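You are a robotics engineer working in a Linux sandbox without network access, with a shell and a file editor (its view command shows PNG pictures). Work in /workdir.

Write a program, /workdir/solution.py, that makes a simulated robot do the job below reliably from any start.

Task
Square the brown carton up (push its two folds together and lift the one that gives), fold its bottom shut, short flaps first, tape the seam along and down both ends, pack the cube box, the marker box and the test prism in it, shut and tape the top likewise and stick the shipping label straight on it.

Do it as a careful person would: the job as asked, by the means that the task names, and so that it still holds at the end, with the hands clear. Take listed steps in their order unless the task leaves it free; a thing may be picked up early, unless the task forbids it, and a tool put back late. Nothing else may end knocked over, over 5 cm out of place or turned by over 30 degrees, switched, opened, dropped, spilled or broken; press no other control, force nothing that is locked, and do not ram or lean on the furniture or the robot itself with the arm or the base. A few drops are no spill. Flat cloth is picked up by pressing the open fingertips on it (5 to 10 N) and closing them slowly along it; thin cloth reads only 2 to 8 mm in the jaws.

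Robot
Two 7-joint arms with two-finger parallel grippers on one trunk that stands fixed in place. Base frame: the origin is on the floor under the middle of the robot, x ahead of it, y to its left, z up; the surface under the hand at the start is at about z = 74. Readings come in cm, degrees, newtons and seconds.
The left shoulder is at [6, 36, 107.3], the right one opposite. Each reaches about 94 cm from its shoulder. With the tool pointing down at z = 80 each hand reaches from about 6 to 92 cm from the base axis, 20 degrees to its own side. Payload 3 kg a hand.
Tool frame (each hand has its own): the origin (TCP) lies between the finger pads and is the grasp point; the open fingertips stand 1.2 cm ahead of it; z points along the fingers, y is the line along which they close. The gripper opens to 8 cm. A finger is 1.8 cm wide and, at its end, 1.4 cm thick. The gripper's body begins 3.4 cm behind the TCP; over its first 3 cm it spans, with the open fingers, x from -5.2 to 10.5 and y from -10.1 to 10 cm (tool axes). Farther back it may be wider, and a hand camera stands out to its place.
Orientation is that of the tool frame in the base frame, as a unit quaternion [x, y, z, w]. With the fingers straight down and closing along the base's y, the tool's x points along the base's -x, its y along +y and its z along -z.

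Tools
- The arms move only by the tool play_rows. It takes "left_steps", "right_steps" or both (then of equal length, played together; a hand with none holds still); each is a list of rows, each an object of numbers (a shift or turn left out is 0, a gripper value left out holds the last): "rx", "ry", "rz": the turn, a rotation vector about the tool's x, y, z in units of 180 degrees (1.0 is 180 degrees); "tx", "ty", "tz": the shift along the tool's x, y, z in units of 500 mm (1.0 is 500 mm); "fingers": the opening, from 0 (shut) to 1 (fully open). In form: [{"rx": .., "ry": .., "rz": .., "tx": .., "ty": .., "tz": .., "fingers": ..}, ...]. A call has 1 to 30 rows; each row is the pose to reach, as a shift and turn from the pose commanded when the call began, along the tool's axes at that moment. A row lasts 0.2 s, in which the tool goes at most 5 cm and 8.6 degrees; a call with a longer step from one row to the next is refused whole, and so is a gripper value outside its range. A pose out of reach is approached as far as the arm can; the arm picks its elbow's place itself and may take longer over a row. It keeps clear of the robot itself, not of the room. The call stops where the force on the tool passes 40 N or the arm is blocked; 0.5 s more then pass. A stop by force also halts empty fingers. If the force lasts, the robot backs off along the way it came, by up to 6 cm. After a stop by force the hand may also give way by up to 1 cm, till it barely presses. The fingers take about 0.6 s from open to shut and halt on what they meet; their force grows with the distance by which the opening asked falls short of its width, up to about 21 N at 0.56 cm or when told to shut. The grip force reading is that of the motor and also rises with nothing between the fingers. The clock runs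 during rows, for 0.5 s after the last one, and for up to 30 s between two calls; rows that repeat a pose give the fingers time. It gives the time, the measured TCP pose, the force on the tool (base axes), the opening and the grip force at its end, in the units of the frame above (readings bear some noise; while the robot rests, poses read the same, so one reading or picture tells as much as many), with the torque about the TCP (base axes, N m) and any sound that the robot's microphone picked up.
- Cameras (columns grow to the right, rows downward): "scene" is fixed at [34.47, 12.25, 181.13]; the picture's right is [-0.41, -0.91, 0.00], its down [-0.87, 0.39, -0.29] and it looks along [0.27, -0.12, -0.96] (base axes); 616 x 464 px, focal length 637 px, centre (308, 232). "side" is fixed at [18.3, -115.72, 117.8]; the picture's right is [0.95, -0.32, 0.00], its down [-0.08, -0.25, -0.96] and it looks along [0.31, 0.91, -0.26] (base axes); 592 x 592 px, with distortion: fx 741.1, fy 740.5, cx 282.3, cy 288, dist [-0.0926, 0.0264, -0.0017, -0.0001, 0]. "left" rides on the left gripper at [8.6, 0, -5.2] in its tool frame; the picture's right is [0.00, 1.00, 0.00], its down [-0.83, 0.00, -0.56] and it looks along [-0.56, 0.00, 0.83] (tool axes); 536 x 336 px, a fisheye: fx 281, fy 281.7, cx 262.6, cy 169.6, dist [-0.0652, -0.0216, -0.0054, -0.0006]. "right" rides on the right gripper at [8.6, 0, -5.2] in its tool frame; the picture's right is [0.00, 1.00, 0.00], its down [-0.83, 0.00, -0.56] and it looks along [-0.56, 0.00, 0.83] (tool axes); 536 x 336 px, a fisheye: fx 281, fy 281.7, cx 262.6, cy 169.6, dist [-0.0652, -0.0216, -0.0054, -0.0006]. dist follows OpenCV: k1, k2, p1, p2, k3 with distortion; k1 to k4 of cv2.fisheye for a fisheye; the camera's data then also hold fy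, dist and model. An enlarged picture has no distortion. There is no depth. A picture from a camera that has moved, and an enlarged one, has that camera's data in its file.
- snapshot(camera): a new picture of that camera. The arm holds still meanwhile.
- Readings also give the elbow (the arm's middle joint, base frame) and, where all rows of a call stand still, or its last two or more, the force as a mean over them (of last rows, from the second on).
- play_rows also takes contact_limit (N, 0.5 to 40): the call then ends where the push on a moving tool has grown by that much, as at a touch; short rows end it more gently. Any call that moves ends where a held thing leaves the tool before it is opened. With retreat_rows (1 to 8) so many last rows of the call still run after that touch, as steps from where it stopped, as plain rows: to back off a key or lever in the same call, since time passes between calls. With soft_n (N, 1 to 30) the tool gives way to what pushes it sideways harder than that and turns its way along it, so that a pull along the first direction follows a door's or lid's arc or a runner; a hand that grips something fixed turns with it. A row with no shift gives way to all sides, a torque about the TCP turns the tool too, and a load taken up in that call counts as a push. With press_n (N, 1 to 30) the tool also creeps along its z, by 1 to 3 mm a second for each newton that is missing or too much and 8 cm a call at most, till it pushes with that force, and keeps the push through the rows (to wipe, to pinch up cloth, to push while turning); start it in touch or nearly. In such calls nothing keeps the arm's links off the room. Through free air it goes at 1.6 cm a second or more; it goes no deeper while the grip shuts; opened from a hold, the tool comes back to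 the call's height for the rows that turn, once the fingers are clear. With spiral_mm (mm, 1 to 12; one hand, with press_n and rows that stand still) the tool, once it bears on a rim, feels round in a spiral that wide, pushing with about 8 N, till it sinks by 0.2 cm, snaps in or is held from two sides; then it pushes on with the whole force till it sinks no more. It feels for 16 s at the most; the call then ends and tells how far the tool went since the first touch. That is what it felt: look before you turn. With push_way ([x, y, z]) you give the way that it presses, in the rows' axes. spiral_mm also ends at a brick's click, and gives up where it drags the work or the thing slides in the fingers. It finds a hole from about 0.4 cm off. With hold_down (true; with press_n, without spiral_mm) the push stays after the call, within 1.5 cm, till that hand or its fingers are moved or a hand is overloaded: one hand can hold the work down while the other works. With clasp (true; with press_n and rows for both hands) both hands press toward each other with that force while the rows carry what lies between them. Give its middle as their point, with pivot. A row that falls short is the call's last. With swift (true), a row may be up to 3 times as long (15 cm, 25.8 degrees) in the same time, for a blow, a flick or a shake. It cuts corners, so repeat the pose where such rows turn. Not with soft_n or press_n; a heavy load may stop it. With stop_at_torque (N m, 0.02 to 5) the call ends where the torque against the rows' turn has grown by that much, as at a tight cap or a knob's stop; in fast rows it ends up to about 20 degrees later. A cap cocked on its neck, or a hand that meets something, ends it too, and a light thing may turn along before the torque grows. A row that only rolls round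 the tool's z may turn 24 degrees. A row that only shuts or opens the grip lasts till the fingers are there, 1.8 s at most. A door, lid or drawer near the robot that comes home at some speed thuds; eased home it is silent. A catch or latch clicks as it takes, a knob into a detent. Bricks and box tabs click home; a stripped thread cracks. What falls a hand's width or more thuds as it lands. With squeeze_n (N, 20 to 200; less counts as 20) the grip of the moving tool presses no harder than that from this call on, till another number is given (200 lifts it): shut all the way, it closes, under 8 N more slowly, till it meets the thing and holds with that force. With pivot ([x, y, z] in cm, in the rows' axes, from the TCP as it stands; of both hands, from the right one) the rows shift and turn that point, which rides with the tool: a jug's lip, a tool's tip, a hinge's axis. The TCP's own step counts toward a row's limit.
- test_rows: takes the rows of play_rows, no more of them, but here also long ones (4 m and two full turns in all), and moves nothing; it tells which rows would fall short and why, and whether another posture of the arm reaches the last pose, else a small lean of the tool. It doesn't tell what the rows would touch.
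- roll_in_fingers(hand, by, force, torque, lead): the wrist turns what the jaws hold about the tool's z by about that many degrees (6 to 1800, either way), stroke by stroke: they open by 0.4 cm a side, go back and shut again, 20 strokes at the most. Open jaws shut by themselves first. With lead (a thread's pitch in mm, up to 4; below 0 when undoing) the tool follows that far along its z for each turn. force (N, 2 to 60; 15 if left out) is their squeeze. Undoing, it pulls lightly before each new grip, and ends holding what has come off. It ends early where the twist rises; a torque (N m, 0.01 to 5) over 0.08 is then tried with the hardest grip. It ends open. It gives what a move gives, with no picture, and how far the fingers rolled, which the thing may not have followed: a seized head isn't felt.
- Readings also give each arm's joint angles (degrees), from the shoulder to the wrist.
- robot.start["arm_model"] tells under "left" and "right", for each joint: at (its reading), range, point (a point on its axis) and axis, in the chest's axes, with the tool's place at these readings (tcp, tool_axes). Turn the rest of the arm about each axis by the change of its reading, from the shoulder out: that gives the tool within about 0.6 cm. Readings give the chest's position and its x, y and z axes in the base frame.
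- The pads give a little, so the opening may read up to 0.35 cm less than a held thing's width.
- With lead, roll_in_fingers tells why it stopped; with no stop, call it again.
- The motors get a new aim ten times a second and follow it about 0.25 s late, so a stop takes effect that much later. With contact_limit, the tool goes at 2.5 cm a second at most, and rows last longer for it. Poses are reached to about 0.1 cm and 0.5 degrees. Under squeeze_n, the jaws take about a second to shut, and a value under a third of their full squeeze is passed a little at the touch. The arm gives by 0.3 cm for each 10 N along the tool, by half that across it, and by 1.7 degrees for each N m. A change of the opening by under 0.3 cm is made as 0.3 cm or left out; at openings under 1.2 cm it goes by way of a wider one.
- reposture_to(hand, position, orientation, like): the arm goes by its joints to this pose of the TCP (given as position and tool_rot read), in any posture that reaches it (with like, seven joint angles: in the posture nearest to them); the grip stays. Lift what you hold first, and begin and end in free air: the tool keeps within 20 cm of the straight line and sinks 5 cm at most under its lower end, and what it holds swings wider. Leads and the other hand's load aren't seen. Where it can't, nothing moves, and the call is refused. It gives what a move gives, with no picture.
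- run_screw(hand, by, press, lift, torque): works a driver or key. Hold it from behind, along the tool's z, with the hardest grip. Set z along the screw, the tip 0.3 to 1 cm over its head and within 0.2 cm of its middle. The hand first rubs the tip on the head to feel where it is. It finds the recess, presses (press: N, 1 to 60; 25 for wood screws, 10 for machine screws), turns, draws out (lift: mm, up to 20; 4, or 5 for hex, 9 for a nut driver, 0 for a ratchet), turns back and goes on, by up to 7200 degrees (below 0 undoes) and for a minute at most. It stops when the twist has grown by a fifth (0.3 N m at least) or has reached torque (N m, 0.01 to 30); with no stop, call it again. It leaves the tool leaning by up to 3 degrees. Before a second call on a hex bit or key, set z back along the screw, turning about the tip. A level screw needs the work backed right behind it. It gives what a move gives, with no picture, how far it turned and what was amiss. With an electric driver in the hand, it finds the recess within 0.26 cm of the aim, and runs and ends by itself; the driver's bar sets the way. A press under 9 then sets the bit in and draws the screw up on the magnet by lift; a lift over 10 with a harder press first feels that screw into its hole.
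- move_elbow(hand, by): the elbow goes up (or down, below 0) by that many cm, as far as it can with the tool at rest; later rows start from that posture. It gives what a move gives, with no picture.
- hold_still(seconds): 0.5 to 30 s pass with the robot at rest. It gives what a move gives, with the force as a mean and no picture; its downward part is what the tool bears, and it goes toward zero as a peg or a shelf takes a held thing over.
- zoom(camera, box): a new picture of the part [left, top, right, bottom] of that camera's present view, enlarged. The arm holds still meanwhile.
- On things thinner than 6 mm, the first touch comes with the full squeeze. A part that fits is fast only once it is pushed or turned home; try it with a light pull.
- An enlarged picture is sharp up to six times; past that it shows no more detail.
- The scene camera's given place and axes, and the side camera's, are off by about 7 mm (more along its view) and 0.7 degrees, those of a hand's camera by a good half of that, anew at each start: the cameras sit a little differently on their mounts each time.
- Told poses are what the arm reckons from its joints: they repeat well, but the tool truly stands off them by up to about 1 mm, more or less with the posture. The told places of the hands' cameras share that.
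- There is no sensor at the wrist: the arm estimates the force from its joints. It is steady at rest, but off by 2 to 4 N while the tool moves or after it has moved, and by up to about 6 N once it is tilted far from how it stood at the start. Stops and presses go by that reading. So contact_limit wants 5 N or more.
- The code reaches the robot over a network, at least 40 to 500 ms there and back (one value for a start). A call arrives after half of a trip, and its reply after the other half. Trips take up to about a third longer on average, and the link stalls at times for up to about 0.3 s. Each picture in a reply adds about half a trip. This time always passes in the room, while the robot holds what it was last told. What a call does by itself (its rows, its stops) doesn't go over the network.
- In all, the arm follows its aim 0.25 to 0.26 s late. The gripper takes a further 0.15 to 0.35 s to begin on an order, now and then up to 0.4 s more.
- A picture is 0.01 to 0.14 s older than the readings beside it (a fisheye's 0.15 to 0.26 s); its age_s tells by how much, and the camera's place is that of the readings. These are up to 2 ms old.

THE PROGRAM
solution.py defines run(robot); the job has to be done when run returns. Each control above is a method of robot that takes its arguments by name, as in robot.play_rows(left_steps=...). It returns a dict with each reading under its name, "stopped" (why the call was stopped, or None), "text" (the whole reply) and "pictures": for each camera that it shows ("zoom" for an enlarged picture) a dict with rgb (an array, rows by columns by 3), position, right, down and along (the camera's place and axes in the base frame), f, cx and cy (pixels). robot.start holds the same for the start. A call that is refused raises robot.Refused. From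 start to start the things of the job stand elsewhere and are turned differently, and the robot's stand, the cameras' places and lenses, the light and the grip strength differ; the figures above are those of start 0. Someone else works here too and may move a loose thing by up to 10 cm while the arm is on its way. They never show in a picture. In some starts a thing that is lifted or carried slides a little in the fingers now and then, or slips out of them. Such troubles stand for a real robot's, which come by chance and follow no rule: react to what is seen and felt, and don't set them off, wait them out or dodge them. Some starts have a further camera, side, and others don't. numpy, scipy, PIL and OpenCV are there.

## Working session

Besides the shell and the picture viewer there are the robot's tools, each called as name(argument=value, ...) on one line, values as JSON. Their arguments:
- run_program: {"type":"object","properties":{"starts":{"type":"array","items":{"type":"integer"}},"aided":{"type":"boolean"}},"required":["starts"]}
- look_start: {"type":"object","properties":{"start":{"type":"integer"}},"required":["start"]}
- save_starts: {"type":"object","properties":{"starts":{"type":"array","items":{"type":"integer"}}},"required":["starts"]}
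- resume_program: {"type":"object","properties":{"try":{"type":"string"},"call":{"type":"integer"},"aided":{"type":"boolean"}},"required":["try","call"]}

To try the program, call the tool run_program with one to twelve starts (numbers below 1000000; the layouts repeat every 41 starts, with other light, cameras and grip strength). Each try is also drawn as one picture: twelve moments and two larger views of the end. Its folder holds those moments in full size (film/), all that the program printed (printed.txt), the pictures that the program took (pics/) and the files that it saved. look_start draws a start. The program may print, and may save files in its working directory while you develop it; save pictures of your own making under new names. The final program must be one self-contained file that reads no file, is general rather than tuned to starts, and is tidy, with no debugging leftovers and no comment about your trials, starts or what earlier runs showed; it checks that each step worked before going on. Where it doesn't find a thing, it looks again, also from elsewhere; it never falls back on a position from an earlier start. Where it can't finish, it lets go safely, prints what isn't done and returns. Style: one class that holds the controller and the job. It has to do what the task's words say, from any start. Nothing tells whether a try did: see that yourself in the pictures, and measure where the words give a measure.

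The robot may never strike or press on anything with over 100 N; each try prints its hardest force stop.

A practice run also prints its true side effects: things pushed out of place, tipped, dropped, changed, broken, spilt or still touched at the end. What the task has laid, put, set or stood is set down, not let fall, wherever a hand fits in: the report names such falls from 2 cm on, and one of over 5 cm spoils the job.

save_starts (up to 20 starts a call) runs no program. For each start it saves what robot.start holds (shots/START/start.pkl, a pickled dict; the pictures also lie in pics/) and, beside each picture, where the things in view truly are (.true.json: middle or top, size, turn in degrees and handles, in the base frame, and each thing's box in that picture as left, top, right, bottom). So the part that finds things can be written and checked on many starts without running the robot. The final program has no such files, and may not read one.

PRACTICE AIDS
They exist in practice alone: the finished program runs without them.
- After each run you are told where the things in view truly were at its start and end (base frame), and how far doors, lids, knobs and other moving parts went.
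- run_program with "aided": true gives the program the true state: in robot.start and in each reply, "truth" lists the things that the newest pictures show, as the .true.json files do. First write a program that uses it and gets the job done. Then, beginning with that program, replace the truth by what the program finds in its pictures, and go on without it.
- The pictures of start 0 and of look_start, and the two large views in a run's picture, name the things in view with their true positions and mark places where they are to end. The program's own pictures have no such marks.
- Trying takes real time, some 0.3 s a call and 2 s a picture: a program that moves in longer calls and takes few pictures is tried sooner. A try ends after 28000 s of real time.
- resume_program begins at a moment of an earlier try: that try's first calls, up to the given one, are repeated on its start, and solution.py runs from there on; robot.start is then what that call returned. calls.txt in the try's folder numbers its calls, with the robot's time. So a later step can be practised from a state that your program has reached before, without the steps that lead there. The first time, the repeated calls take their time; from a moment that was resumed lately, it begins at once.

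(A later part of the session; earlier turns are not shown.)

```bash
cd /workdir; cat src/c_robot.py src/y_run.py
```

```text
def other(hand):
    return HANDS[hand == "left"]


class CartonJob:
    """The controller of both arms, and the job."""

    def __init__(self, robot):
        self.robot, self.now = robot, robot.start
        origin, axes = np.array(self.now["chest position"]), np.array(self.now["chest axes"])
        self.arm = {hand: arm_model(self.now["arm_model"][hand], origin, axes) for hand in HANDS}
        self.aim = {hand: self.pose(hand) for hand in HANDS}
        self.camera = {hand: self.camera_of(hand, self.now["pictures"][hand]) for hand in HANDS}
        self.columns = [block(arm.point[0] - 15 * Z, np.eye(3), (16, 16, 44)) for arm in self.arm.values()]
        self.columns.append(block(origin - 20 * X, np.eye(3), (12, 12, 200)))
        self.things = {}
        self.near_edge, self.right_end, self.left_end = 20.0, -90.0, 70.0
        self.gun = self.gun_home = self.carton = self.label = self.leaflet = self.station = None
        self.items, self.sounds, self.barred = {}, [], []
        self.held, self.taken_at = dict.fromkeys(HANDS), {}
        self.lower, self.label_side = OPEN, 1

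    # ------------------------------------------------------------ readings and plain moves

    def call(self, control, **arguments):
        reply = getattr(self.robot, control)(**arguments)
        if "left_position" in reply:
            self.now = reply
        self.sounds += re.findall(r"\w+", " ".join(re.findall(r"heard: (.*)", reply["text"])))
        for hand in HANDS:
            emptied = self.held[hand] != "label" and self.opening(hand) < 1.5
            told = "the held thing left" in reply["text"] and f"({other(hand)} hand)" not in reply["text"]
            if self.held[hand] and (emptied or told):
                name = self.held[hand]
                self.carry(hand)
                self.aim = {each: self.pose(each) for each in HANDS}
                raise Stopped(f"the {name} slipped out of the hand")
        return reply

    def pose(self, hand):
        return vec(*self.now[hand + "_position"]), Rotation.from_quat(self.now[hand + "_tool_rot"]).as_matrix()

    def joints(self, hand):
        return vec(*self.now[hand + "_joint angles"])

    def force(self, hand):
        return vec(*self.now.get(hand + "_mean force", self.now[hand + "_force"]))

    def opening(self, hand):
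        return self.now[hand + "_grip_width"]

    def wait(self, seconds):
        self.call("hold_still", seconds=seconds)

    def try_move(self, step=3.5, swing=7.5, rest=2, options=None, **paths):
        """Take the hands through poses, each with an opening or not; gives the reason if they stopped."""
        count = max(len(path) for path in paths.values())
        paths = {hand: [self.aim[hand], *path] + [path[-1]] * (count - len(path)) for hand, path in paths.items()}
        rows = {hand: path[1:] + path[-1:] * rest for hand, path in in_steps(paths, step, swing).items()}
        while any(rows.values()):
            size = min(next((i for i, row in enumerate(path[:30]) if angle_between(self.aim[hand][1], row[1]) > 160),
                            min(len(path), 30)) for hand, path in rows.items())
            steps = {hand + "_steps": [self.row(hand, *row) for row in path[:size]] for hand, path in rows.items()}
            try:
                reply = self.call("play_rows", **steps, **(options or {}))
            except self.robot.Refused as refusal:
                return str(refusal)
            stopped, short = reply["stopped"], "out of reach" in reply["text"]
            self.aim.update({hand: self.pose(hand) if stopped or short else rows[hand][size - 1][:2]
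                             for hand in (HANDS if stopped else rows)})
            if stopped:
                brushed = re.search(r"row (\d+) \(\w+ hand\): the held thing left", stopped)
                if not brushed:
                    return stopped
                size = int(brushed[1])
            misses = re.findall(r"short by ([\d.]+) cm and ([\d.]+) degrees", reply["text"])
            if short and max((float(cm) + float(degrees) / 4 for cm, degrees in misses), default=1) >= 1:
                return "a pose is out of reach"
            rows = {hand: path[size:] for hand, path in rows.items()}
        return None

    def move(self, **arguments):
        trouble = self.try_move(**arguments)
        if trouble:
            raise Stopped(f"a move was stopped ({trouble})")

    def attempt(self, action, *arguments, **named):
        """Do an action; if it is stopped, take the hands clear. Tells whether it ran to its end."""
        try:
            action(*arguments, **named)
        except Stopped:
            self.back_off()
            return False
        return True

    def back_off(self):
        """Draw the hands back along their fingers, and up."""
        for hand in HANDS[::-1]:
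            position, axes = self.aim[hand]
            if self.held[hand] is None and self.now[hand + "_gripper_force"] > 5:
                self.try_move(**{hand: [(position, axes, min(self.opening(hand) + 2.5, 8))]})
            back, clear = position - 3 * axes[:, 2], TABLE + (38 if self.held[hand] == "tape gun" else 27)
            if position[2] < clear:
                self.try_move(step=1.5, **{hand: [(back, axes), (back + Z * max(clear - back[2], 0), axes)]})

    def row(self, hand, position, axes, opening=None):
        start, start_axes = self.aim[hand]
        shift = start_axes.T @ (position - start) / 50
        twist = Rotation.from_matrix(start_axes.T @ axes).as_rotvec() / np.pi
        row = dict(zip(("tx", "ty", "tz", "rx", "ry", "rz"), map(float, (*shift, *twist))))
        return row if opening is None else {**row, "fingers": float(opening) / 8}

    def grip(self, **openings):
        self.move(**{hand: [(*self.aim[hand], opening)] for hand, opening in openings.items()})

    def withdraw(self, step=2.5, **shifts):
        self.move(step=step, rest=0, **{hand: [shifted(self.aim[hand], by)] for hand, by in shifts.items()})

    # ------------------------------------------------------------ choosing postures and getting there

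    def boxes(self, *without):
        return [box for name, boxes in self.things.items() if name not in without for box in boxes]

    def room_gap(self, hand, q, count=None, past_other=False):
        """Least gap to the room of the first `count` spheres of the arm, for each posture."""
        arm = self.arm[hand]
        balls, radius = arm_balls(arm, q)[..., :count, :], arm.radius[:count]
        gap = np.minimum(self.left_end + WALL_GAP - balls[..., 1], balls[..., 2] - TABLE)
        for box in self.boxes():
            gap = np.minimum(gap, distance_to(balls, box))
        for i, column in enumerate(self.columns):
            first = 7 if i == HANDS.index(hand) else 0
            gap[..., first:] = np.minimum(gap[..., first:], distance_to(balls[..., first:, :], column))
        gap = np.minimum((gap - radius).min(-1), (arm.limits[3, 1] - 8 - q[..., 3]) / 2)
        if count is None:
            own = ball_gap(balls[..., LINK_BALLS + 2:, :], radius[LINK_BALLS + 2:], balls[..., :8, :], radius[:8])
            gap = np.minimum(gap, 2 + own.min((-1, -2)))
        if past_other:
            second = self.arm[other(hand)]
            fixed = arm_balls(second, self.joints(other(hand)))
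            gap = np.minimum(gap, ball_gap(balls, radius, fixed, second.radius).min((-1, -2)) - 1.5)
        return gap

    def rate(self, hand, poses, q):
        """The joint traces along the poses from the postures q, and what each costs in room, joint range and speed."""
        arm = self.arm[hand]
        trace, short = follow(arm, q, poses)
        margin = np.minimum(trace - arm.limits[:, 0], arm.limits[:, 1] - trace).min((0, 2))
        speed = np.abs(np.diff(trace, axis=0, prepend=trace[:1])).max((0, 2))
        gap = self.room_gap(hand, trace, LINK_BALLS).min(0)
        strain = np.maximum([4 - gap, 4 - margin / 5, speed / 5 - 3], 0) ** 2
        stiffness = 0.06 / (agility(arm, trace).min(0) ** 2 + 0.002)
        detour = np.abs(q - self.joints(hand)) @ (1, 1, 1, 0.5, 0.6, 0.5, 0.3) / 150 + 25 * self.is_barred(hand, q)
        return trace, strain.sum(0) + stiffness + 100 * np.maximum(short - 0.3, 0) + detour

    def is_barred(self, hand, q):
        """For each posture, whether it is like one to which the arm has just found no way."""
        return sum(np.abs(q - goal).max(1) < 30 for each, goal in self.barred if each == hand) > 0

    def ways(self, hand, poses, scatter=None):
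        """The best joint traces along the poses and their costs; `scatter` keeps them near the present posture."""
        arm, now, random = self.arm[hand], self.joints(hand), np.random.default_rng(0)

        def round_about(q, degrees):
            return solve(arm, q + random.normal(0, degrees, q.shape), poses[0], 10)[0]

        if scatter is not None:
            q = np.vstack([now, round_about(np.tile(now, (40, 1)), scatter)]) if scatter else now[None]
            trace, cost = self.rate(hand, poses, q[np.abs(q - now).max(1) <= 2 * scatter])
            best = np.argsort(cost)[:24]
            return trace[:, best], cost[best]
        q = postures(arm, poses[0], now)
        if not len(q):
            return np.tile(now, (len(poses), 1, 1)), vec(1e4)
        trace, cost = self.rate(hand, poses, q)
        if 7 < cost.min() < 500:
            more = self.rate(hand, poses, round_about(np.repeat(q[np.argsort(cost)[:5]], 12, 0), 7))
            trace, cost = np.hstack([trace, more[0]]), np.hstack([cost, more[1]])
        order = np.argsort(cost)
        best = order[np.sort(np.unique(np.round(trace[0, order] / 24), axis=0, return_index=True)[1])][:24]
        return trace[:, best], cost[best]

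    def plan(self, keep=None, **paths):
        """The cost of the best postures from which the hands can follow the paths, and the traces of those postures.

        `keep` tells for a hand within how many degrees of its present posture it has to begin.
        """
        count = max(len(path) for path in paths.values())
        poses = in_steps({hand: list(path) + [path[-1]] * (count - len(path)) for hand, path in paths.items()}, 4.5, 9)
        found = {hand: self.ways(hand, path, (keep or {}).get(hand)) for hand, path in poses.items()}
        if len(found) == 1:
            (hand, (trace, cost)), = found.items()
            return cost[0], {hand: trace[:, 0]}
        (left, left_cost), (right, right_cost) = found["left"], found["right"]
        some = np.linspace(0, len(left) - 1, min(len(left), 40)).astype(int)
        gap = ball_gap(arm_balls(self.arm["left"], left[some])[:, :, None], self.arm["left"].radius,
                       arm_balls(self.arm["right"], right[some])[:, None], self.arm["right"].radius)
        gap[..., LINK_BALLS:, LINK_BALLS:] = gap[..., LINK_BALLS - 3:, -8:] = gap[..., -8:, LINK_BALLS - 3:] = 99
        cost = left_cost[:, None] + right_cost + np.maximum(5 - gap.min((0, 3, 4)), 0) ** 2
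        i, j = np.unravel_index(cost.argmin(), cost.shape)
        return cost[i, j], {"left": left[:, i], "right": right[:, j]}

    def prepare(self, *choices):
        """Bring the hands to the start of the best of these sets of paths; gives its number."""
        for _ in range(4):
            plans = [self.plan(**paths) for paths in choices]
            best = int(np.argmin([cost for cost, _ in plans]))
            cost, traces = plans[best]
            if cost > 60:
                raise RuntimeError("the arms have no posture for the next move")
            if len(traces) == 1:
                (hand, trace), = traces.items()
                if self.room_gap(hand, trace, past_other=True).min() < min(3, self.room_gap(hand, trace).min()):
                    self.retire(other(hand))
            if self.travel({hand: trace[0] for hand, trace in traces.items()}):
                self.aim.update({hand: self.pose(hand) for hand in traces})
                return best
        raise RuntimeError("an arm finds no clear way")

    def first_in_reach(self, choices):
        """The first of these sets of paths that the arms follow with ease, or else the best."""
        costs = []
        for paths in choices:
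            costs.append(self.plan(**paths)[0])
            if costs[-1] < 20:
                break
        return choices[int(np.argmin(costs))]

    def swing_elbow(self, hand, *moves):
        """With the tool at rest, raise or lower the elbow to where the arm makes the coming moves best."""
        arm = self.arm[hand]
        paths = joined({each: [self.aim[each]] for each in HANDS}, *moves)
        best = self.plan({hand: 15, other(hand): 0}, **paths)[1][hand][0]
        axes, shift = chain(arm, np.array([self.joints(hand), best]))
        rise = np.diff((axes[:, 3] @ arm.point[3] + shift[:, 3])[:, 2])[0]
        if abs(rise) > 1:
            self.call("move_elbow", hand=hand, by=float(rise))

    def route(self, hand, goal, seed=0):
        """Postures by way of which the arm gets to the goal clear of everything, or None."""
        arm, start, random = self.arm[hand], self.joints(hand), np.random.default_rng(seed)
        ends = self.room_gap(hand, np.array([start, goal]), past_other=True)
        if ends[1] < min(0.5, self.room_gap(hand, goal[None])[0]):
            return None
        knots = np.linspace(start, goal, 4)[None]
        for scatter in (0, 25, 15, 40, 15, 8)[seed > 0:]:
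            knots = np.repeat(knots, 100 if scatter else 1, 0)
            own, shared = (random.normal(size=(len(knots) - 1, count, 7)) for count in (2, 1))
            knots[1:, 1:3] += scatter * (0.6 * own + 0.8 * shared) * vec(1, 0.7, 1, 0.7, 1, 1, 1)
            knots[:, 1:3] = np.clip(knots[:, 1:3], arm.limits[:, 0] + 5, arm.limits[:, 1] - 5)
            q = np.concatenate([np.linspace(knots[:, i], knots[:, i + 1], 9, axis=1) for i in range(3)], 1)
            way = np.cumsum(np.abs(np.diff(q, axis=1, prepend=q[:, :1])).max(2), 1)
            wanted = np.minimum(3.5, np.minimum(ends[0] + way / 20, ends[1] + (way[:, -1:] - way) / 20))
            lack = np.maximum(wanted - self.room_gap(hand, q, past_other=True), 0).max(1)
            lack[0] += seed > 0 and scatter == 25
            best = np.argmin(lack * 100 + way[:, -1])
            knots = knots[best:best + 1]
            if lack[best] < 0.5:
                return knots[0] if scatter else knots[0, ::3]
        return knots[0] if lack[best] < 2 else None

    def travel(self, goals):
        """Bring the arms into these postures in turn, making room if need be; tells whether they got there."""
        orders = dict.fromkeys((tuple(goals), tuple(goals)[::-1]))
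        for make_room in (False, True):
            for order in orders:
                if make_room:
                    self.retire(other(order[0]))
                failed = next((hand for hand in order if not self.go_round(hand, goals[hand])), None)
                if not failed:
                    self.barred.clear()
                    return True
        self.barred.append((failed, goals[failed]))
        return False

    def go_round(self, hand, goal):
        """Take the arm to the posture by a clear route, if it has one that the robot accepts."""
        for seed in range(5):
            knots = self.route(hand, goal, seed)
            if knots is None:
                return False
            try:
                for a, b in zip(knots, knots[1:]):
                    self.swing(hand, a, b)
            except self.robot.Refused:
                continue
            except Stopped:
                self.barred.append((hand, goal))
                raise
            return True
        return False

    def swing(self, hand, a, b):
        """Go by the joints from posture a to b, in legs that keep near a straight line."""
        arm = self.arm[hand]
        points = [tool_pose(arm, q)[0] for q in (a, (a + b) / 2, b)]
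        bow = np.linalg.norm(points[1] - (points[0] + points[2]) / 2)
        if bow > 6 or points[1][2] < min(points[0][2], points[2][2]) - 2 or np.abs(b - a)[:6].max() > 80:
            self.swing(hand, a, (a + b) / 2)
            self.swing(hand, (a + b) / 2, b)
        elif np.abs(b - self.joints(hand)).max() > 0.7:
            position, axes = tool_pose(arm, b)
            reply = self.call("reposture_to", hand=hand, position=position.tolist(), like=b.tolist(),
                              orientation=Rotation.from_matrix(axes).as_quat().tolist())
            self.aim[hand] = self.pose(hand)
            if reply["stopped"]:
                raise Stopped(f"an arm was stopped on its way ({reply['stopped']})")

    def lookout(self, hand, target):
        """A pose, out of the other hand's way, whose camera looks at the target."""
        side = unit(vec(-16, 26 if hand == "left" else -26, 0))
        return vec(*target[:2], TABLE + 41) + side * 27, frame(leaning(side, 8), x=side)

    def lookout_posture(self, hand, target):
        arm = self.arm[hand]
        q = postures(arm, self.lookout(hand, target), arm.zero)
        cost = np.abs(q - arm.zero) @ (1, 1, 1, 0.5, 1, 0.5, 0.3) + 20 * np.maximum(4 - self.room_gap(hand, q), 0) ** 2
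        return q[np.argmin(cost + 300 * self.is_barred(hand, q))]

    def go_to_lookouts(self):
        for _ in range(4):
            try:
                if self.travel({hand: self.lookout_posture(hand, self.station.at) for hand in HANDS}):
                    return
            except Stopped:
                self.back_off()
        raise RuntimeError("an arm finds no clear way")

    def retire(self, hand):
        """Take the arm out to its own side, if it finds a way."""
        self.go_round(hand, self.lookout_posture(hand, vec(58, 5 if hand == "left" else -25, 0)))

    def carry(self, hand, name=None, balls=()):
        """Note what the hand holds, with spheres (place in the tool frame, radius) that cover it."""
        arm = self.arm[hand]
        self.held[hand], self.taken_at[hand] = name, self.aim[hand]
        for i, (at, radius) in enumerate((list(balls) + HAND_BALLS[-8:])[:8]):
            arm.ball[i - 8], arm.radius[i - 8] = arm.tcp + arm.tool @ at, radius
        self.things.pop(name, None)


    # ------------------------------------------------------------ the job

    def put_back(self, hand):
        """Set what the hand holds down where it was taken."""
        if self.held[hand]:
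            pose = self.taken_at[hand]
            self.prepare({hand: [shifted(pose, 14 * Z), pose]})
            self.try_move(step=0.5, options={"contact_limit": 8}, **{hand: [pose]})
            self.carry(hand)
            self.grip(**{hand: min(self.opening(hand) + 2.5, 8)})
            self.back_off()

    def tidy_up(self):
        """Put the gun back where it lay, and take the hands away."""
        if self.gun_home:
            self.bring_gun_to(self.gun_home)
            self.go_to_lookouts()

    def give_up(self):
        for action in (self.back_off, lambda: self.put_back("left"), lambda: self.put_back("right"), self.tidy_up):
            with suppress(RuntimeError, self.robot.Refused):
                action()

    def steps(self):
        return {
            "find the things": self.survey,
            "make room": self.make_room,
            "square the carton up": self.square_up,
            "stand it bottom up": lambda: self.stand_up(OPEN),
            "spread the bottom's long flaps": self.spread_long_flaps,
            "fold the bottom's short flaps": self.fold_short_flaps,
            "fold the bottom's long flaps": self.fold_long_flaps,
            "tape the bottom": self.tape,
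            "turn the carton over": self.turn_over,
            "pack it": self.pack,
            "fold the top's short flaps": self.fold_short_flaps,
            "fold the top's long flaps": self.fold_long_flaps,
            "tape the top": self.tape,
            "stick the label on": self.put_label_on,
            "put the tape gun back": self.tidy_up,
        }

    def run(self):
        steps = self.steps()
        for number, step in enumerate(steps.values()):
            try:
                step()
            except (RuntimeError, self.robot.Refused) as trouble:
                self.give_up()
                print(f"Stopped, as {trouble}. Not done: {'; '.join(list(steps)[number:])}.")
                return
        print("The carton is packed, taped and labelled.")


def run(robot):
    CartonJob(robot).run()
```

```bash
cd /workdir; cat src/d_look.py
```

```text
    # ------------------------------------------------------------ seeing

    @staticmethod
    def view_of(picture):
        dist = vec(*picture["dist"]) if picture.get("model") == "fisheye" else None
        return SimpleNamespace(position=vec(*picture["position"]), rgb=np.ascontiguousarray(picture["rgb"]), dist=dist,
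                               axes=np.column_stack([unit(picture[key]) for key in ("right", "down", "along")]),
                               focal=vec(picture["f"], picture.get("fy", picture["f"])),
                               centre=vec(picture["cx"], picture["cy"]))

    def camera_of(self, hand, picture):
        """A hand's camera in its tool frame, with the table's colour and the error of its mount, both still unknown."""
        view, (position, axes) = self.view_of(picture), self.pose(hand)
        view.position, view.axes = axes.T @ (view.position - position), axes.T @ view.axes
        view.table, view.error = None, np.zeros(6)
        return view

    @staticmethod
    def corrected(view, error):
        """The view of a camera that sits off its told place by a shift (cm) and a turn (degrees) in the tool frame."""
        twist = Rotation.from_rotvec(np.radians(view.tool @ error[3:])).as_matrix()
        return SimpleNamespace(**{**vars(view), "position": view.position + view.tool @ error[:3],
                                  "axes": twist @ view.axes})

    def picture(self, hand, point=None, radius=None):
        """A view from a hand's camera: all of it, or the ball of that radius round the point, enlarged."""
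        camera, (position, axes) = self.camera[hand], self.pose(hand)
        box = None
        if radius:
            local = axes.T @ (point - position)
            size = vec(*camera.rgb.shape[1::-1])
            half = size / size[1] * camera.focal[0] * np.arctan(radius / np.linalg.norm(local - camera.position))
            middle = np.clip(project(camera, local), half, size - half)
            box = [int(v) for v in (*(middle - half), *(middle + half))] if half[1] < 0.35 * size[1] else None
        if box:
            picture = self.call("zoom", camera=hand, box=box)["pictures"]["zoom"]
        else:
            picture = self.call("snapshot", camera=hand)["pictures"][hand]
        return self.develop(hand, picture)

    def develop(self, hand, picture):
        """Add the tones to a picture, and the part of it that the robot hides."""
        camera, view = self.camera[hand], self.view_of(picture)
        position, view.tool = self.pose(hand)
        view.hand = hand
        view = self.corrected(view, camera.error)
        hidden = np.zeros(view.rgb.shape[:2], np.uint8)
        if view.dist is not None:
            hidden[:] = 1
            cv2.circle(hidden, np.int32(view.centre).tolist(), int(0.9 * view.focal[0]), 0, -1)
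        inner = self.opening(hand) / 2 - 0.2
        for side in (1, -1):
            for low, high in (((-1.2, inner, -1.5), (1.2, inner + 2.2, 1.5)),
                              ((-1.6, inner + 0.6, -3.6), (1.6, inner + 3.6, -0.5)),
                              ((-3, 0, -6), (3, 10.3, -3.2))):
                pixels = project(view, position + cuboid(low, high) * (1, side, 1) @ view.tool.T)
                cv2.fillConvexPoly(hidden, cv2.convexHull(np.int32(np.clip(pixels, -5000, 5000))), 1)
        second = self.arm[other(hand)]
        for ball, radius in zip(arm_balls(second, self.joints(other(hand))), second.radius):
            if unit(ball - view.position) @ view.axes[:, 2] > 0.3:
                rim = disc(0, 0, radius + 1, 0) @ frame(ball - view.position, x=view.axes[:, 0]).T + ball
                cv2.fillConvexPoly(hidden, np.int32(np.clip(project(view, rim), -5000, 5000)), 1)
        view.hidden = hidden.astype(np.float32)
        if camera.table is None:
            camera.table = self.table_colour(view)
        view.tones = tones(view.rgb, camera.table)
        return view

    @staticmethod
    def table_colour(view):
        """The commonest bright colour on the middle of the table."""
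        spots = np.array([[(x, y, TABLE) for x in np.arange(55, 72, 0.5)] for y in np.arange(-60, 42, 0.5)])
        pixels = project(view, spots)
        colours = sample(cv2.blur(view.rgb, (3, 3)), pixels)[sample(view.hidden, pixels, 1.0) < 0.5].astype(float) + 1
        colours = colours[colours[:, 1] > np.median(colours[:, 1])]
        warmth = np.log(colours[:, 0] / colours[:, 2])
        counts, edges = np.histogram(warmth, np.arange(-0.5, 1, 0.02))
        return np.median(colours[np.abs(warmth - edges[counts.argmax()] - 0.01) < 0.04], axis=0)

    @staticmethod
    def filled_mask(view, colours, gap):
        """A colour mask with print, other holes and gaps of that many pixels filled."""
        mask = cv2.morphologyEx(colour_mask(view, *colours), cv2.MORPH_OPEN, np.ones((3, 3), np.uint8))
        mask = cv2.morphologyEx(mask, cv2.MORPH_CLOSE, cv2.getStructuringElement(cv2.MORPH_ELLIPSE, (gap | 1,) * 2))
        contours = cv2.findContours(mask, cv2.RETR_EXTERNAL, cv2.CHAIN_APPROX_SIMPLE)[0]
        return cv2.drawContours(mask, contours, -1, 1, -1)

    def search(self, views, name, shape, colours, area, yaws, near=None):
        """Find a rigid thing on the table by its colours; gives its place, or None."""
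        points = np.vstack(shape)
        middle = (points.min(0) + points.max(0)) / 2
        radius = np.linalg.norm(points - middle, axis=1).max()
        seeds = []
        for view in views:
            top = self.without_others(overhead(view), name)
            mask = self.filled_mask(top, colours, 1) * (top.hidden < 0.5)
            for blob in blobs(cv2.morphologyEx(mask, cv2.MORPH_CLOSE, np.ones((7, 7), np.uint8)), 9 * area * 0.35)[:6]:
                spot = on_level(top, blob.mean(0), TABLE + middle[2])
                close = near is None or np.linalg.norm((spot - near)[:2]) < 20
                if close and len(blob) < 9 * area * 5 and self.on_table(spot):
                    seeds += [spot] * all(np.linalg.norm(spot - seed) > 0.4 * radius for seed in seeds)
        best, best_score = None, 0.0
        for seed in seeds:
            parts = [self.without_others(close_up(view, seed, radius * 1.3 + 3, 150), name) for view in views]
            parts = sorted(parts, key=lambda part: part.hidden.mean() + np.linalg.norm(part.position - seed) / 100)[:3]
            masks = [self.filled_mask(part, colours, int(55 / radius)) for part in parts]
            shown = 1 - np.array([part.hidden for part in parts])

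            def model(values, _=None):
                return standing_at(shape, *values)

            def score(values):
                drawn = np.array([outline(part, model(values))[0] for part in parts])
                return (drawn * shown * masks).sum() / ((drawn * (0.75 * shown + 0.25)).sum() + 50)

            starts = sorted(([*(seed - turn(Z, yaw) @ middle)[:2], yaw] for yaw in yaws), key=score)
            for start in starts[-2:]:
                values, agree = fit(parts, masks, model, start, (10, 10, 40),
                                    np.minimum(radius / 3, (6, 6, 3, 3, 2, 1.2, 0.7, 0.7)))
                if agree * score(values) > best_score and self.on_table(values):
                    best, best_score = values, agree * score(values)
        return place(*best, score=best_score) if best_score > 0.25 else None

    def on_table(self, spots):
        x, y = spots[..., 0], spots[..., 1]
        return (x > self.near_edge) & (x < self.near_edge + 66) & (y > self.right_end + 1) & (y < self.left_end - 1)

    def without_others(self, view, name):
        """The view with the fixtures, and the floor, hidden where they could be taken for the named thing."""
        alike = {"cube box": ("leaflet", "feeder"), "label": ("leaflet",), "carton": ("tape gun", "label"),
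                 "test prism": ("tape gun",)}
        hulls = [cv2.convexHull(np.float32(project(view, corners(box))))[:, 0]
                 for thing in alike.get(name, ()) for box in self.things.get(thing, ())]
        hidden = np.maximum(view.hidden, draw(view, hulls))
        if name == "cube box":
            hidden[~self.on_table(table_spots(view) - X + Y)] = 1
        return SimpleNamespace(**{**vars(view), "hidden": hidden})

    def find_table(self, views):
        """The table's near edge and its two ends: the lines beyond which little has the table's colour."""
        tops = [overhead(view) for view in views]
        seen = sum(1 - top.hidden for top in tops)
        off = sum((cv2.blur(top.tones[1] - top.tones[0], (3, 3)) > 0.028) * (1 - top.hidden) for top in tops)
        xs = on_level(tops[0], [(0, row) for row in range(len(seen))], TABLE)[:, 0]
        ys = on_level(tops[0], [(column, 0) for column in range(seen.shape[1])], TABLE)[:, 1]

        def first_off(part, axis, candidates, values):
            share = ((off * part).sum(axis) + 1) / ((seen * part).sum(axis) + 1)
            return values[candidates & (share > 0.6)]

        self.near_edge = first_off(np.abs(ys + 10) < 50, 1, xs < 60, xs).max(initial=18)
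        strip = (np.abs(xs - self.near_edge - 24) < 22)[:, None]
        self.right_end = first_off(strip, 0, ys < -60, ys).max(initial=-78)
        self.left_end = max(first_off(strip, 0, ys > 40, ys).min(initial=58), self.right_end + TABLE_LENGTH - 5)

    def find_leaflet(self, views):
        """The leaflet, by its lower part, which stands out against the table."""
        tops = [overhead(view) for view in views]
        masks, feet = [], []
        for top in tops:
            spots = table_spots(top)
            pale = colour_mask(top, "pale") * self.on_table(spots) * self.on_table(spots + 7 * Y) * (top.hidden < 0.5)
            masks.append(cv2.morphologyEx(pale, cv2.MORPH_OPEN, np.ones((3, 3), np.uint8)))
            feet += [spots[blob[:, 1], blob[:, 0]] for blob in blobs(masks[-1], 2500)[:1]]
            covered = cv2.dilate(colour_mask(top, "brown", "dark", "red"), np.ones((5, 5), np.uint8))
            top.hidden = np.maximum(top.hidden, np.float32(covered | ~self.on_table(spots)))
        if not feet:
            return None
        feet = np.vstack(feet)
        front = np.percentile(feet[:, 0], 2)
        start = (front, np.median(feet[feet[:, 0] < front + 8, 1]), 0)
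        values, _ = fit(tops, masks, lambda values, _: standing_at([corners(LEAFLET)], *values), start, (10, 10, 20),
                        (8, 8, 5, 5, 3, 3, 1.5, 1.5, 0.9, 0.9))
        return place(*values)

    def find_label(self, views):
        """The label on its feeder; its x points to the free end."""
        feeder = self.search(views, "label", [cuboid((-6, -5.9, 0), (6, 5.9, FEEDER_HEIGHT))], ("dark", "white"), 150,
                             range(0, 90, 15))
        label = feeder and self.search(views, "label", LABEL_SHAPE, ("white",), 90, range(0, 180, 15), feeder.at)
        if label and (label.at - feeder.at) @ label.u < 0:
            label = place(*label.at[:2], label.yaw + 180)
        return label

    def find_item(self, views, name):
        length, width, _, colours, shape = ITEMS[name]
        return self.search(views, name, shape, colours, length * width, range(0, 180, 15))

    def find_gun(self, views):
        near = None
        for view in views:
            top = overhead(view)
            red = cv2.morphologyEx(colour_mask(top, "red") * (top.hidden < 0.5), cv2.MORPH_CLOSE,
                                   np.ones((3, 3), np.uint8))
            parts = blobs(red, 120)[:2]
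            if len(parts) == 2:
                handle, hub = sorted(parts, key=lambda part: np.divide(*np.linalg.eigvalsh(np.cov(part.T))))
                handle = on_level(top, handle.mean(0), TABLE + GUN_LEVEL)
                hub = on_level(top, hub.mean(0), TABLE + 2 * GUN_LEVEL)
                parts = [close_up(each, (handle + hub) / 2, 16) for each in views]
                values, agree = fit(parts, [colour_mask(part, "red") for part in parts],
                                    lambda values, _: standing_at(GUN_RED, *values),
                                    (*handle[:2], heading(hub - handle) - 12), (5, 5, 20),
                                    (2, 2, 1.2, 1.2, 0.7, 0.7, 0.5))
                if agree > (near.score if near else 0.4):
                    near = place(*values, score=agree)
        return near

    def find_handle(self, views):
        """The middle of the gun's handle and the way from it to the nose, however the gun has fallen; or None."""
        def axes_of(values):
            return turn(Z, values[3]) @ turn(Y, values[4])

        def model(values, _=None):
            return [cuboid((-6.3, -1.2, -1.2), (6.3, 1.2, 1.2)) @ axes_of(values).T + values[:3]]

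        def red_round(point):
            return sum(colour_mask(close_up(view, point, 5, 30), "red").sum() for view in views)

        best, best_score = None, 0.4
        for top in map(overhead, views):
            for blob in blobs(colour_mask(top, "red") * (top.hidden < 0.5), 100)[:2]:
                column, row = np.linalg.eigh(np.cov(blob.T))[1][:, 1]
                for level in (2.5, 7, 13, 21):
                    seed = on_level(top, blob.mean(0), TABLE + level)
                    parts = [close_up(view, seed, 13, 130) for view in views]
                    masks = [colour_mask(part, "red") for part in parts]
                    values, agree = fit(parts, masks, model, (*seed, heading((row, column)), 0), (5, 5, 3, 20, 20),
                                        (1.3,) * 6 + (0.9, 0.9, 0.7, 0.7))
                    drawn = [outline(part, model(values))[0] * (1 - part.hidden) for part in parts]
                    score = agree * sum((d * mask).sum() / (d.sum() + 100) for d, mask in zip(drawn, masks))
                    if score > best_score and values[2] > TABLE:
                        best, best_score = values, score
        if best is None:
            return None
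        along = axes_of(best)[:, 0]
        return best[:3], max((along, -along), key=lambda way: red_round(best[:3] + 13 * way))

    def find_flat_carton(self, views):
        """The flat carton, about the middle of its lower long wall; its x points to the fold that lifts."""
        flat = self.search(views, "carton", lying_shape(2), ("brown",), 1000, range(-180, 0, 10))
        if flat is None:
            return None
        dark = []
        for along in (5, 11):
            slit = flat.at + Z + np.array([[flat.u * (along + d) + flat.v * v for d in np.linspace(-1, 1, 11)]
                                           for v in (-11, -9, -7, 7, 9, 11)])
            dark.append(sum(np.ptp(sample(view.tones[2], project(view, slit)), axis=1).sum()
                            * (sample(view.hidden, project(view, slit), 1.0).max() < 0.5) for view in views))
        return flat if dark[0] > dark[1] else place(*(flat.at + 16 * flat.u)[:2], flat.yaw + 180)

    def note_leaflet(self, leaflet):
        self.leaflet = leaflet
        middle = leaflet.at + leaflet.axes @ (LEAFLET[0] + 3 * LEAFLET[1][:, 0])
        self.things["leaflet"] = [block(middle, leaflet.axes @ LEAFLET[1], (6, 42, 30.6))]

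    def note_label(self, label):
        self.label = label
        self.things["feeder"] = [block(label.at - 2.6 * label.u + 3.75 * Z, label.axes, (12.4, 12.4, 7.5)),
                                 block(label.at + FEEDER_HEIGHT * Z, label.axes,
                                       (LABEL_LENGTH + 1, LABEL_WIDTH + 1, 0.6))]

    def note_item(self, name, item):
        self.items[name] = item
        self.things[name] = [block(item.at + Z * ITEMS[name][2] / 2, item.axes, ITEMS[name][:3])]

    def note_gun(self, gun):
        self.gun = gun
        self.things["tape gun"] = gun_boxes(gun)

    def note_carton(self, carton, solids):
        self.carton = carton = SimpleNamespace(**{**vars(self.carton or carton), **vars(carton), "shape": solids})
        points = np.vstack(solids)
        low, high = points.min(0), points.max(0)
        self.things["carton"] = [block(carton.at + carton.axes @ (low + high) / 2, carton.axes, high - low)]

    def lookout_views(self, target=None, radius=None):
        """Pictures from both lookouts: of the whole table, or of the ball of that radius round the target."""
        self.go_to_lookouts()
        self.wait(0.5)
        return [self.picture(hand, target, radius) for hand in HANDS]

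    def views_from_above(self, hand, positions):
        """Pictures taken looking down and ahead, from those of the positions that the arm can reach."""
        views = []
        for position in positions:
            poses = [{hand: [(position, frame(leaning(X, lean), x=-X))]} for lean in (5, -15)]
            if min(self.plan(**pose)[0] for pose in poses) < 30:
                self.prepare(*poses)
                self.grip(**{hand: 8})
                views.append(self.picture(hand))
        return views

    def calibrate(self, views, flat):
        """Find how each camera sits off its told place, from views of the flat carton at several turns of the hand."""
        parts = [self.without_others(close_up(view, flat.at + 8 * flat.u, 28, 360), "carton") for view in views]

        def model(values, view):
            true = self.corrected(view, values[4:10] if view.hand == "left" else values[10:])
            return [(solid - true.position) @ true.axes @ view.axes.T + view.position
                    for solid in standing_at(lying_shape(values[3]), *values[:3])]

        spread = [3, 3, 5, 1] + [0.5, 0.5, 0.5, 0.5, 0.5, 0.5] * 2
        values, agree = fit(parts, [colour_mask(part, "brown") for part in parts], model,
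                            [*flat.at[:2], flat.yaw, 2] + [0] * 12, spread, (1.5, 1.5, 0.9, 0.9, 0.6, 0.6, 0.5))
        if agree < 0.7:
            return False
        self.camera["left"].error, self.camera["right"].error = values[4:10], values[10:]
        return True

    def fit_carton(self, views, shape, extras, spread, wide):
        """Fit a shape, from each first guess at its further values; near its last place, or anywhere if `wide`."""
        guess, middle = self.carton, np.vstack(shape(extras[0])).mean(0)
        seeds = [(*guess.at[:2], guess.yaw)]
        for view in views if wide else ():
            top = self.without_others(overhead(view), "carton")
            for blob in blobs(colour_mask(top, "brown") * (top.hidden < 0.5), 2500)[:1]:
                spot = on_level(top, blob.mean(0), TABLE + middle[2])
                seeds += [(*(spot - turn(Z, guess.yaw + by) @ middle)[:2], guess.yaw + by)
                          for by in (-40, -20, 0, 20, 40)]

        def fitted(start, size):
            centre = vec(*start[:2], TABLE) + turn(Z, start[2]) @ middle
            parts = [self.without_others(close_up(view, centre, 27, size), "carton") for view in views]
            return fit(parts, [colour_mask(part, "brown") for part in parts],
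                       lambda values, _: standing_at(shape(values[3:]), *values[:3]), start, [8, 8, 25, *spread])

        start = [*seeds[0], *extras[0]]
        if len(seeds) * len(extras) > 1:
            start = max((fitted([*seed, *extra], 150) for seed in seeds for extra in extras),
                        key=lambda found: found[1])[0]
        values, agree = fitted(start, 400)
        return place(*values[:3], opening=values[3], flaps=values[4:], score=agree)

    def look_at_carton(self, shape, extras, spread):
        """Find the carton from both lookouts and note it."""
        middle = self.carton.at + self.carton.axes @ np.vstack(shape(extras[0])).mean(0)
        carton = self.fit_carton(self.lookout_views(middle, 21), shape, extras, spread, wide=False)
        if carton.score < 0.75:
            again = self.fit_carton(self.lookout_views(), shape, extras, spread, wide=True)
            carton = max(carton, again, key=lambda found: found.score)
        if carton.score < 0.63:
            raise Unseen("the carton is not as it should be")
        self.note_carton(carton, shape([carton.opening, *carton.flaps]))
        return carton

    def look_at_lying(self, *openings, far=OPEN):
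        return self.look_at_carton(lambda values: lying_shape(values[0], far), [[angle] for angle in openings], [30])

    def look_at_upright(self, lower, *uppers):
        return self.look_at_carton(lambda values: upright_shape(values[0], lower, values[1:]),
                                   [[90, *upper] for upper in uppers], [8] + [10] * 4)

    @staticmethod
    def seen(look, *arguments, **named):
        try:
            return look(*arguments, **named)
        except Unseen:
            return None

    def survey(self):
        """Find the table and all that lies on it."""
        def views_from(x, left_y, right_y, lean):
            axes = frame(leaning(X, lean), x=-X)
            self.move(rest=4, left=[(vec(x, left_y, 116), axes)], right=[(vec(x, right_y, 116), axes)])
            return [self.picture(hand) for hand in HANDS]

        views = views_from(39, 20, -30, 10) + views_from(53, 26, -20, 0)
        self.find_table(views)
        self.station = place(max(55, self.near_edge + 15), -10, STATION_YAW)
        leaflet = self.find_leaflet(views)
        if leaflet:
            self.note_leaflet(leaflet)
        views += self.lookout_views()
        gun = self.find_gun(views)
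        if gun:
            self.note_gun(gun)
        flat = self.find_flat_carton(views)
        if flat and self.calibrate(views, flat):
            views = [self.corrected(view, self.camera[view.hand].error) for view in views]
        gun, flat, label = self.find_gun(views), self.find_flat_carton(views), self.find_label(views)
        for spot in ((46, 8, -45, 10), (62, 22, -35, 5)):
            if not (gun and flat and label):
                views = views_from(*spot)
                gun, flat = gun or self.find_gun(views), flat or self.find_flat_carton(views)
                label = label or self.find_label(views)
        if not (gun and flat and label):
            raise RuntimeError("the carton, the tape gun or the label is not to be seen")
        self.gun_home = gun
        self.note_gun(gun)
        self.note_carton(flat, lying_shape(2))
        self.note_label(label)
        for name in ITEMS:
            item = self.find_item(views, name)
            if item:
                self.note_item(name, item)
```

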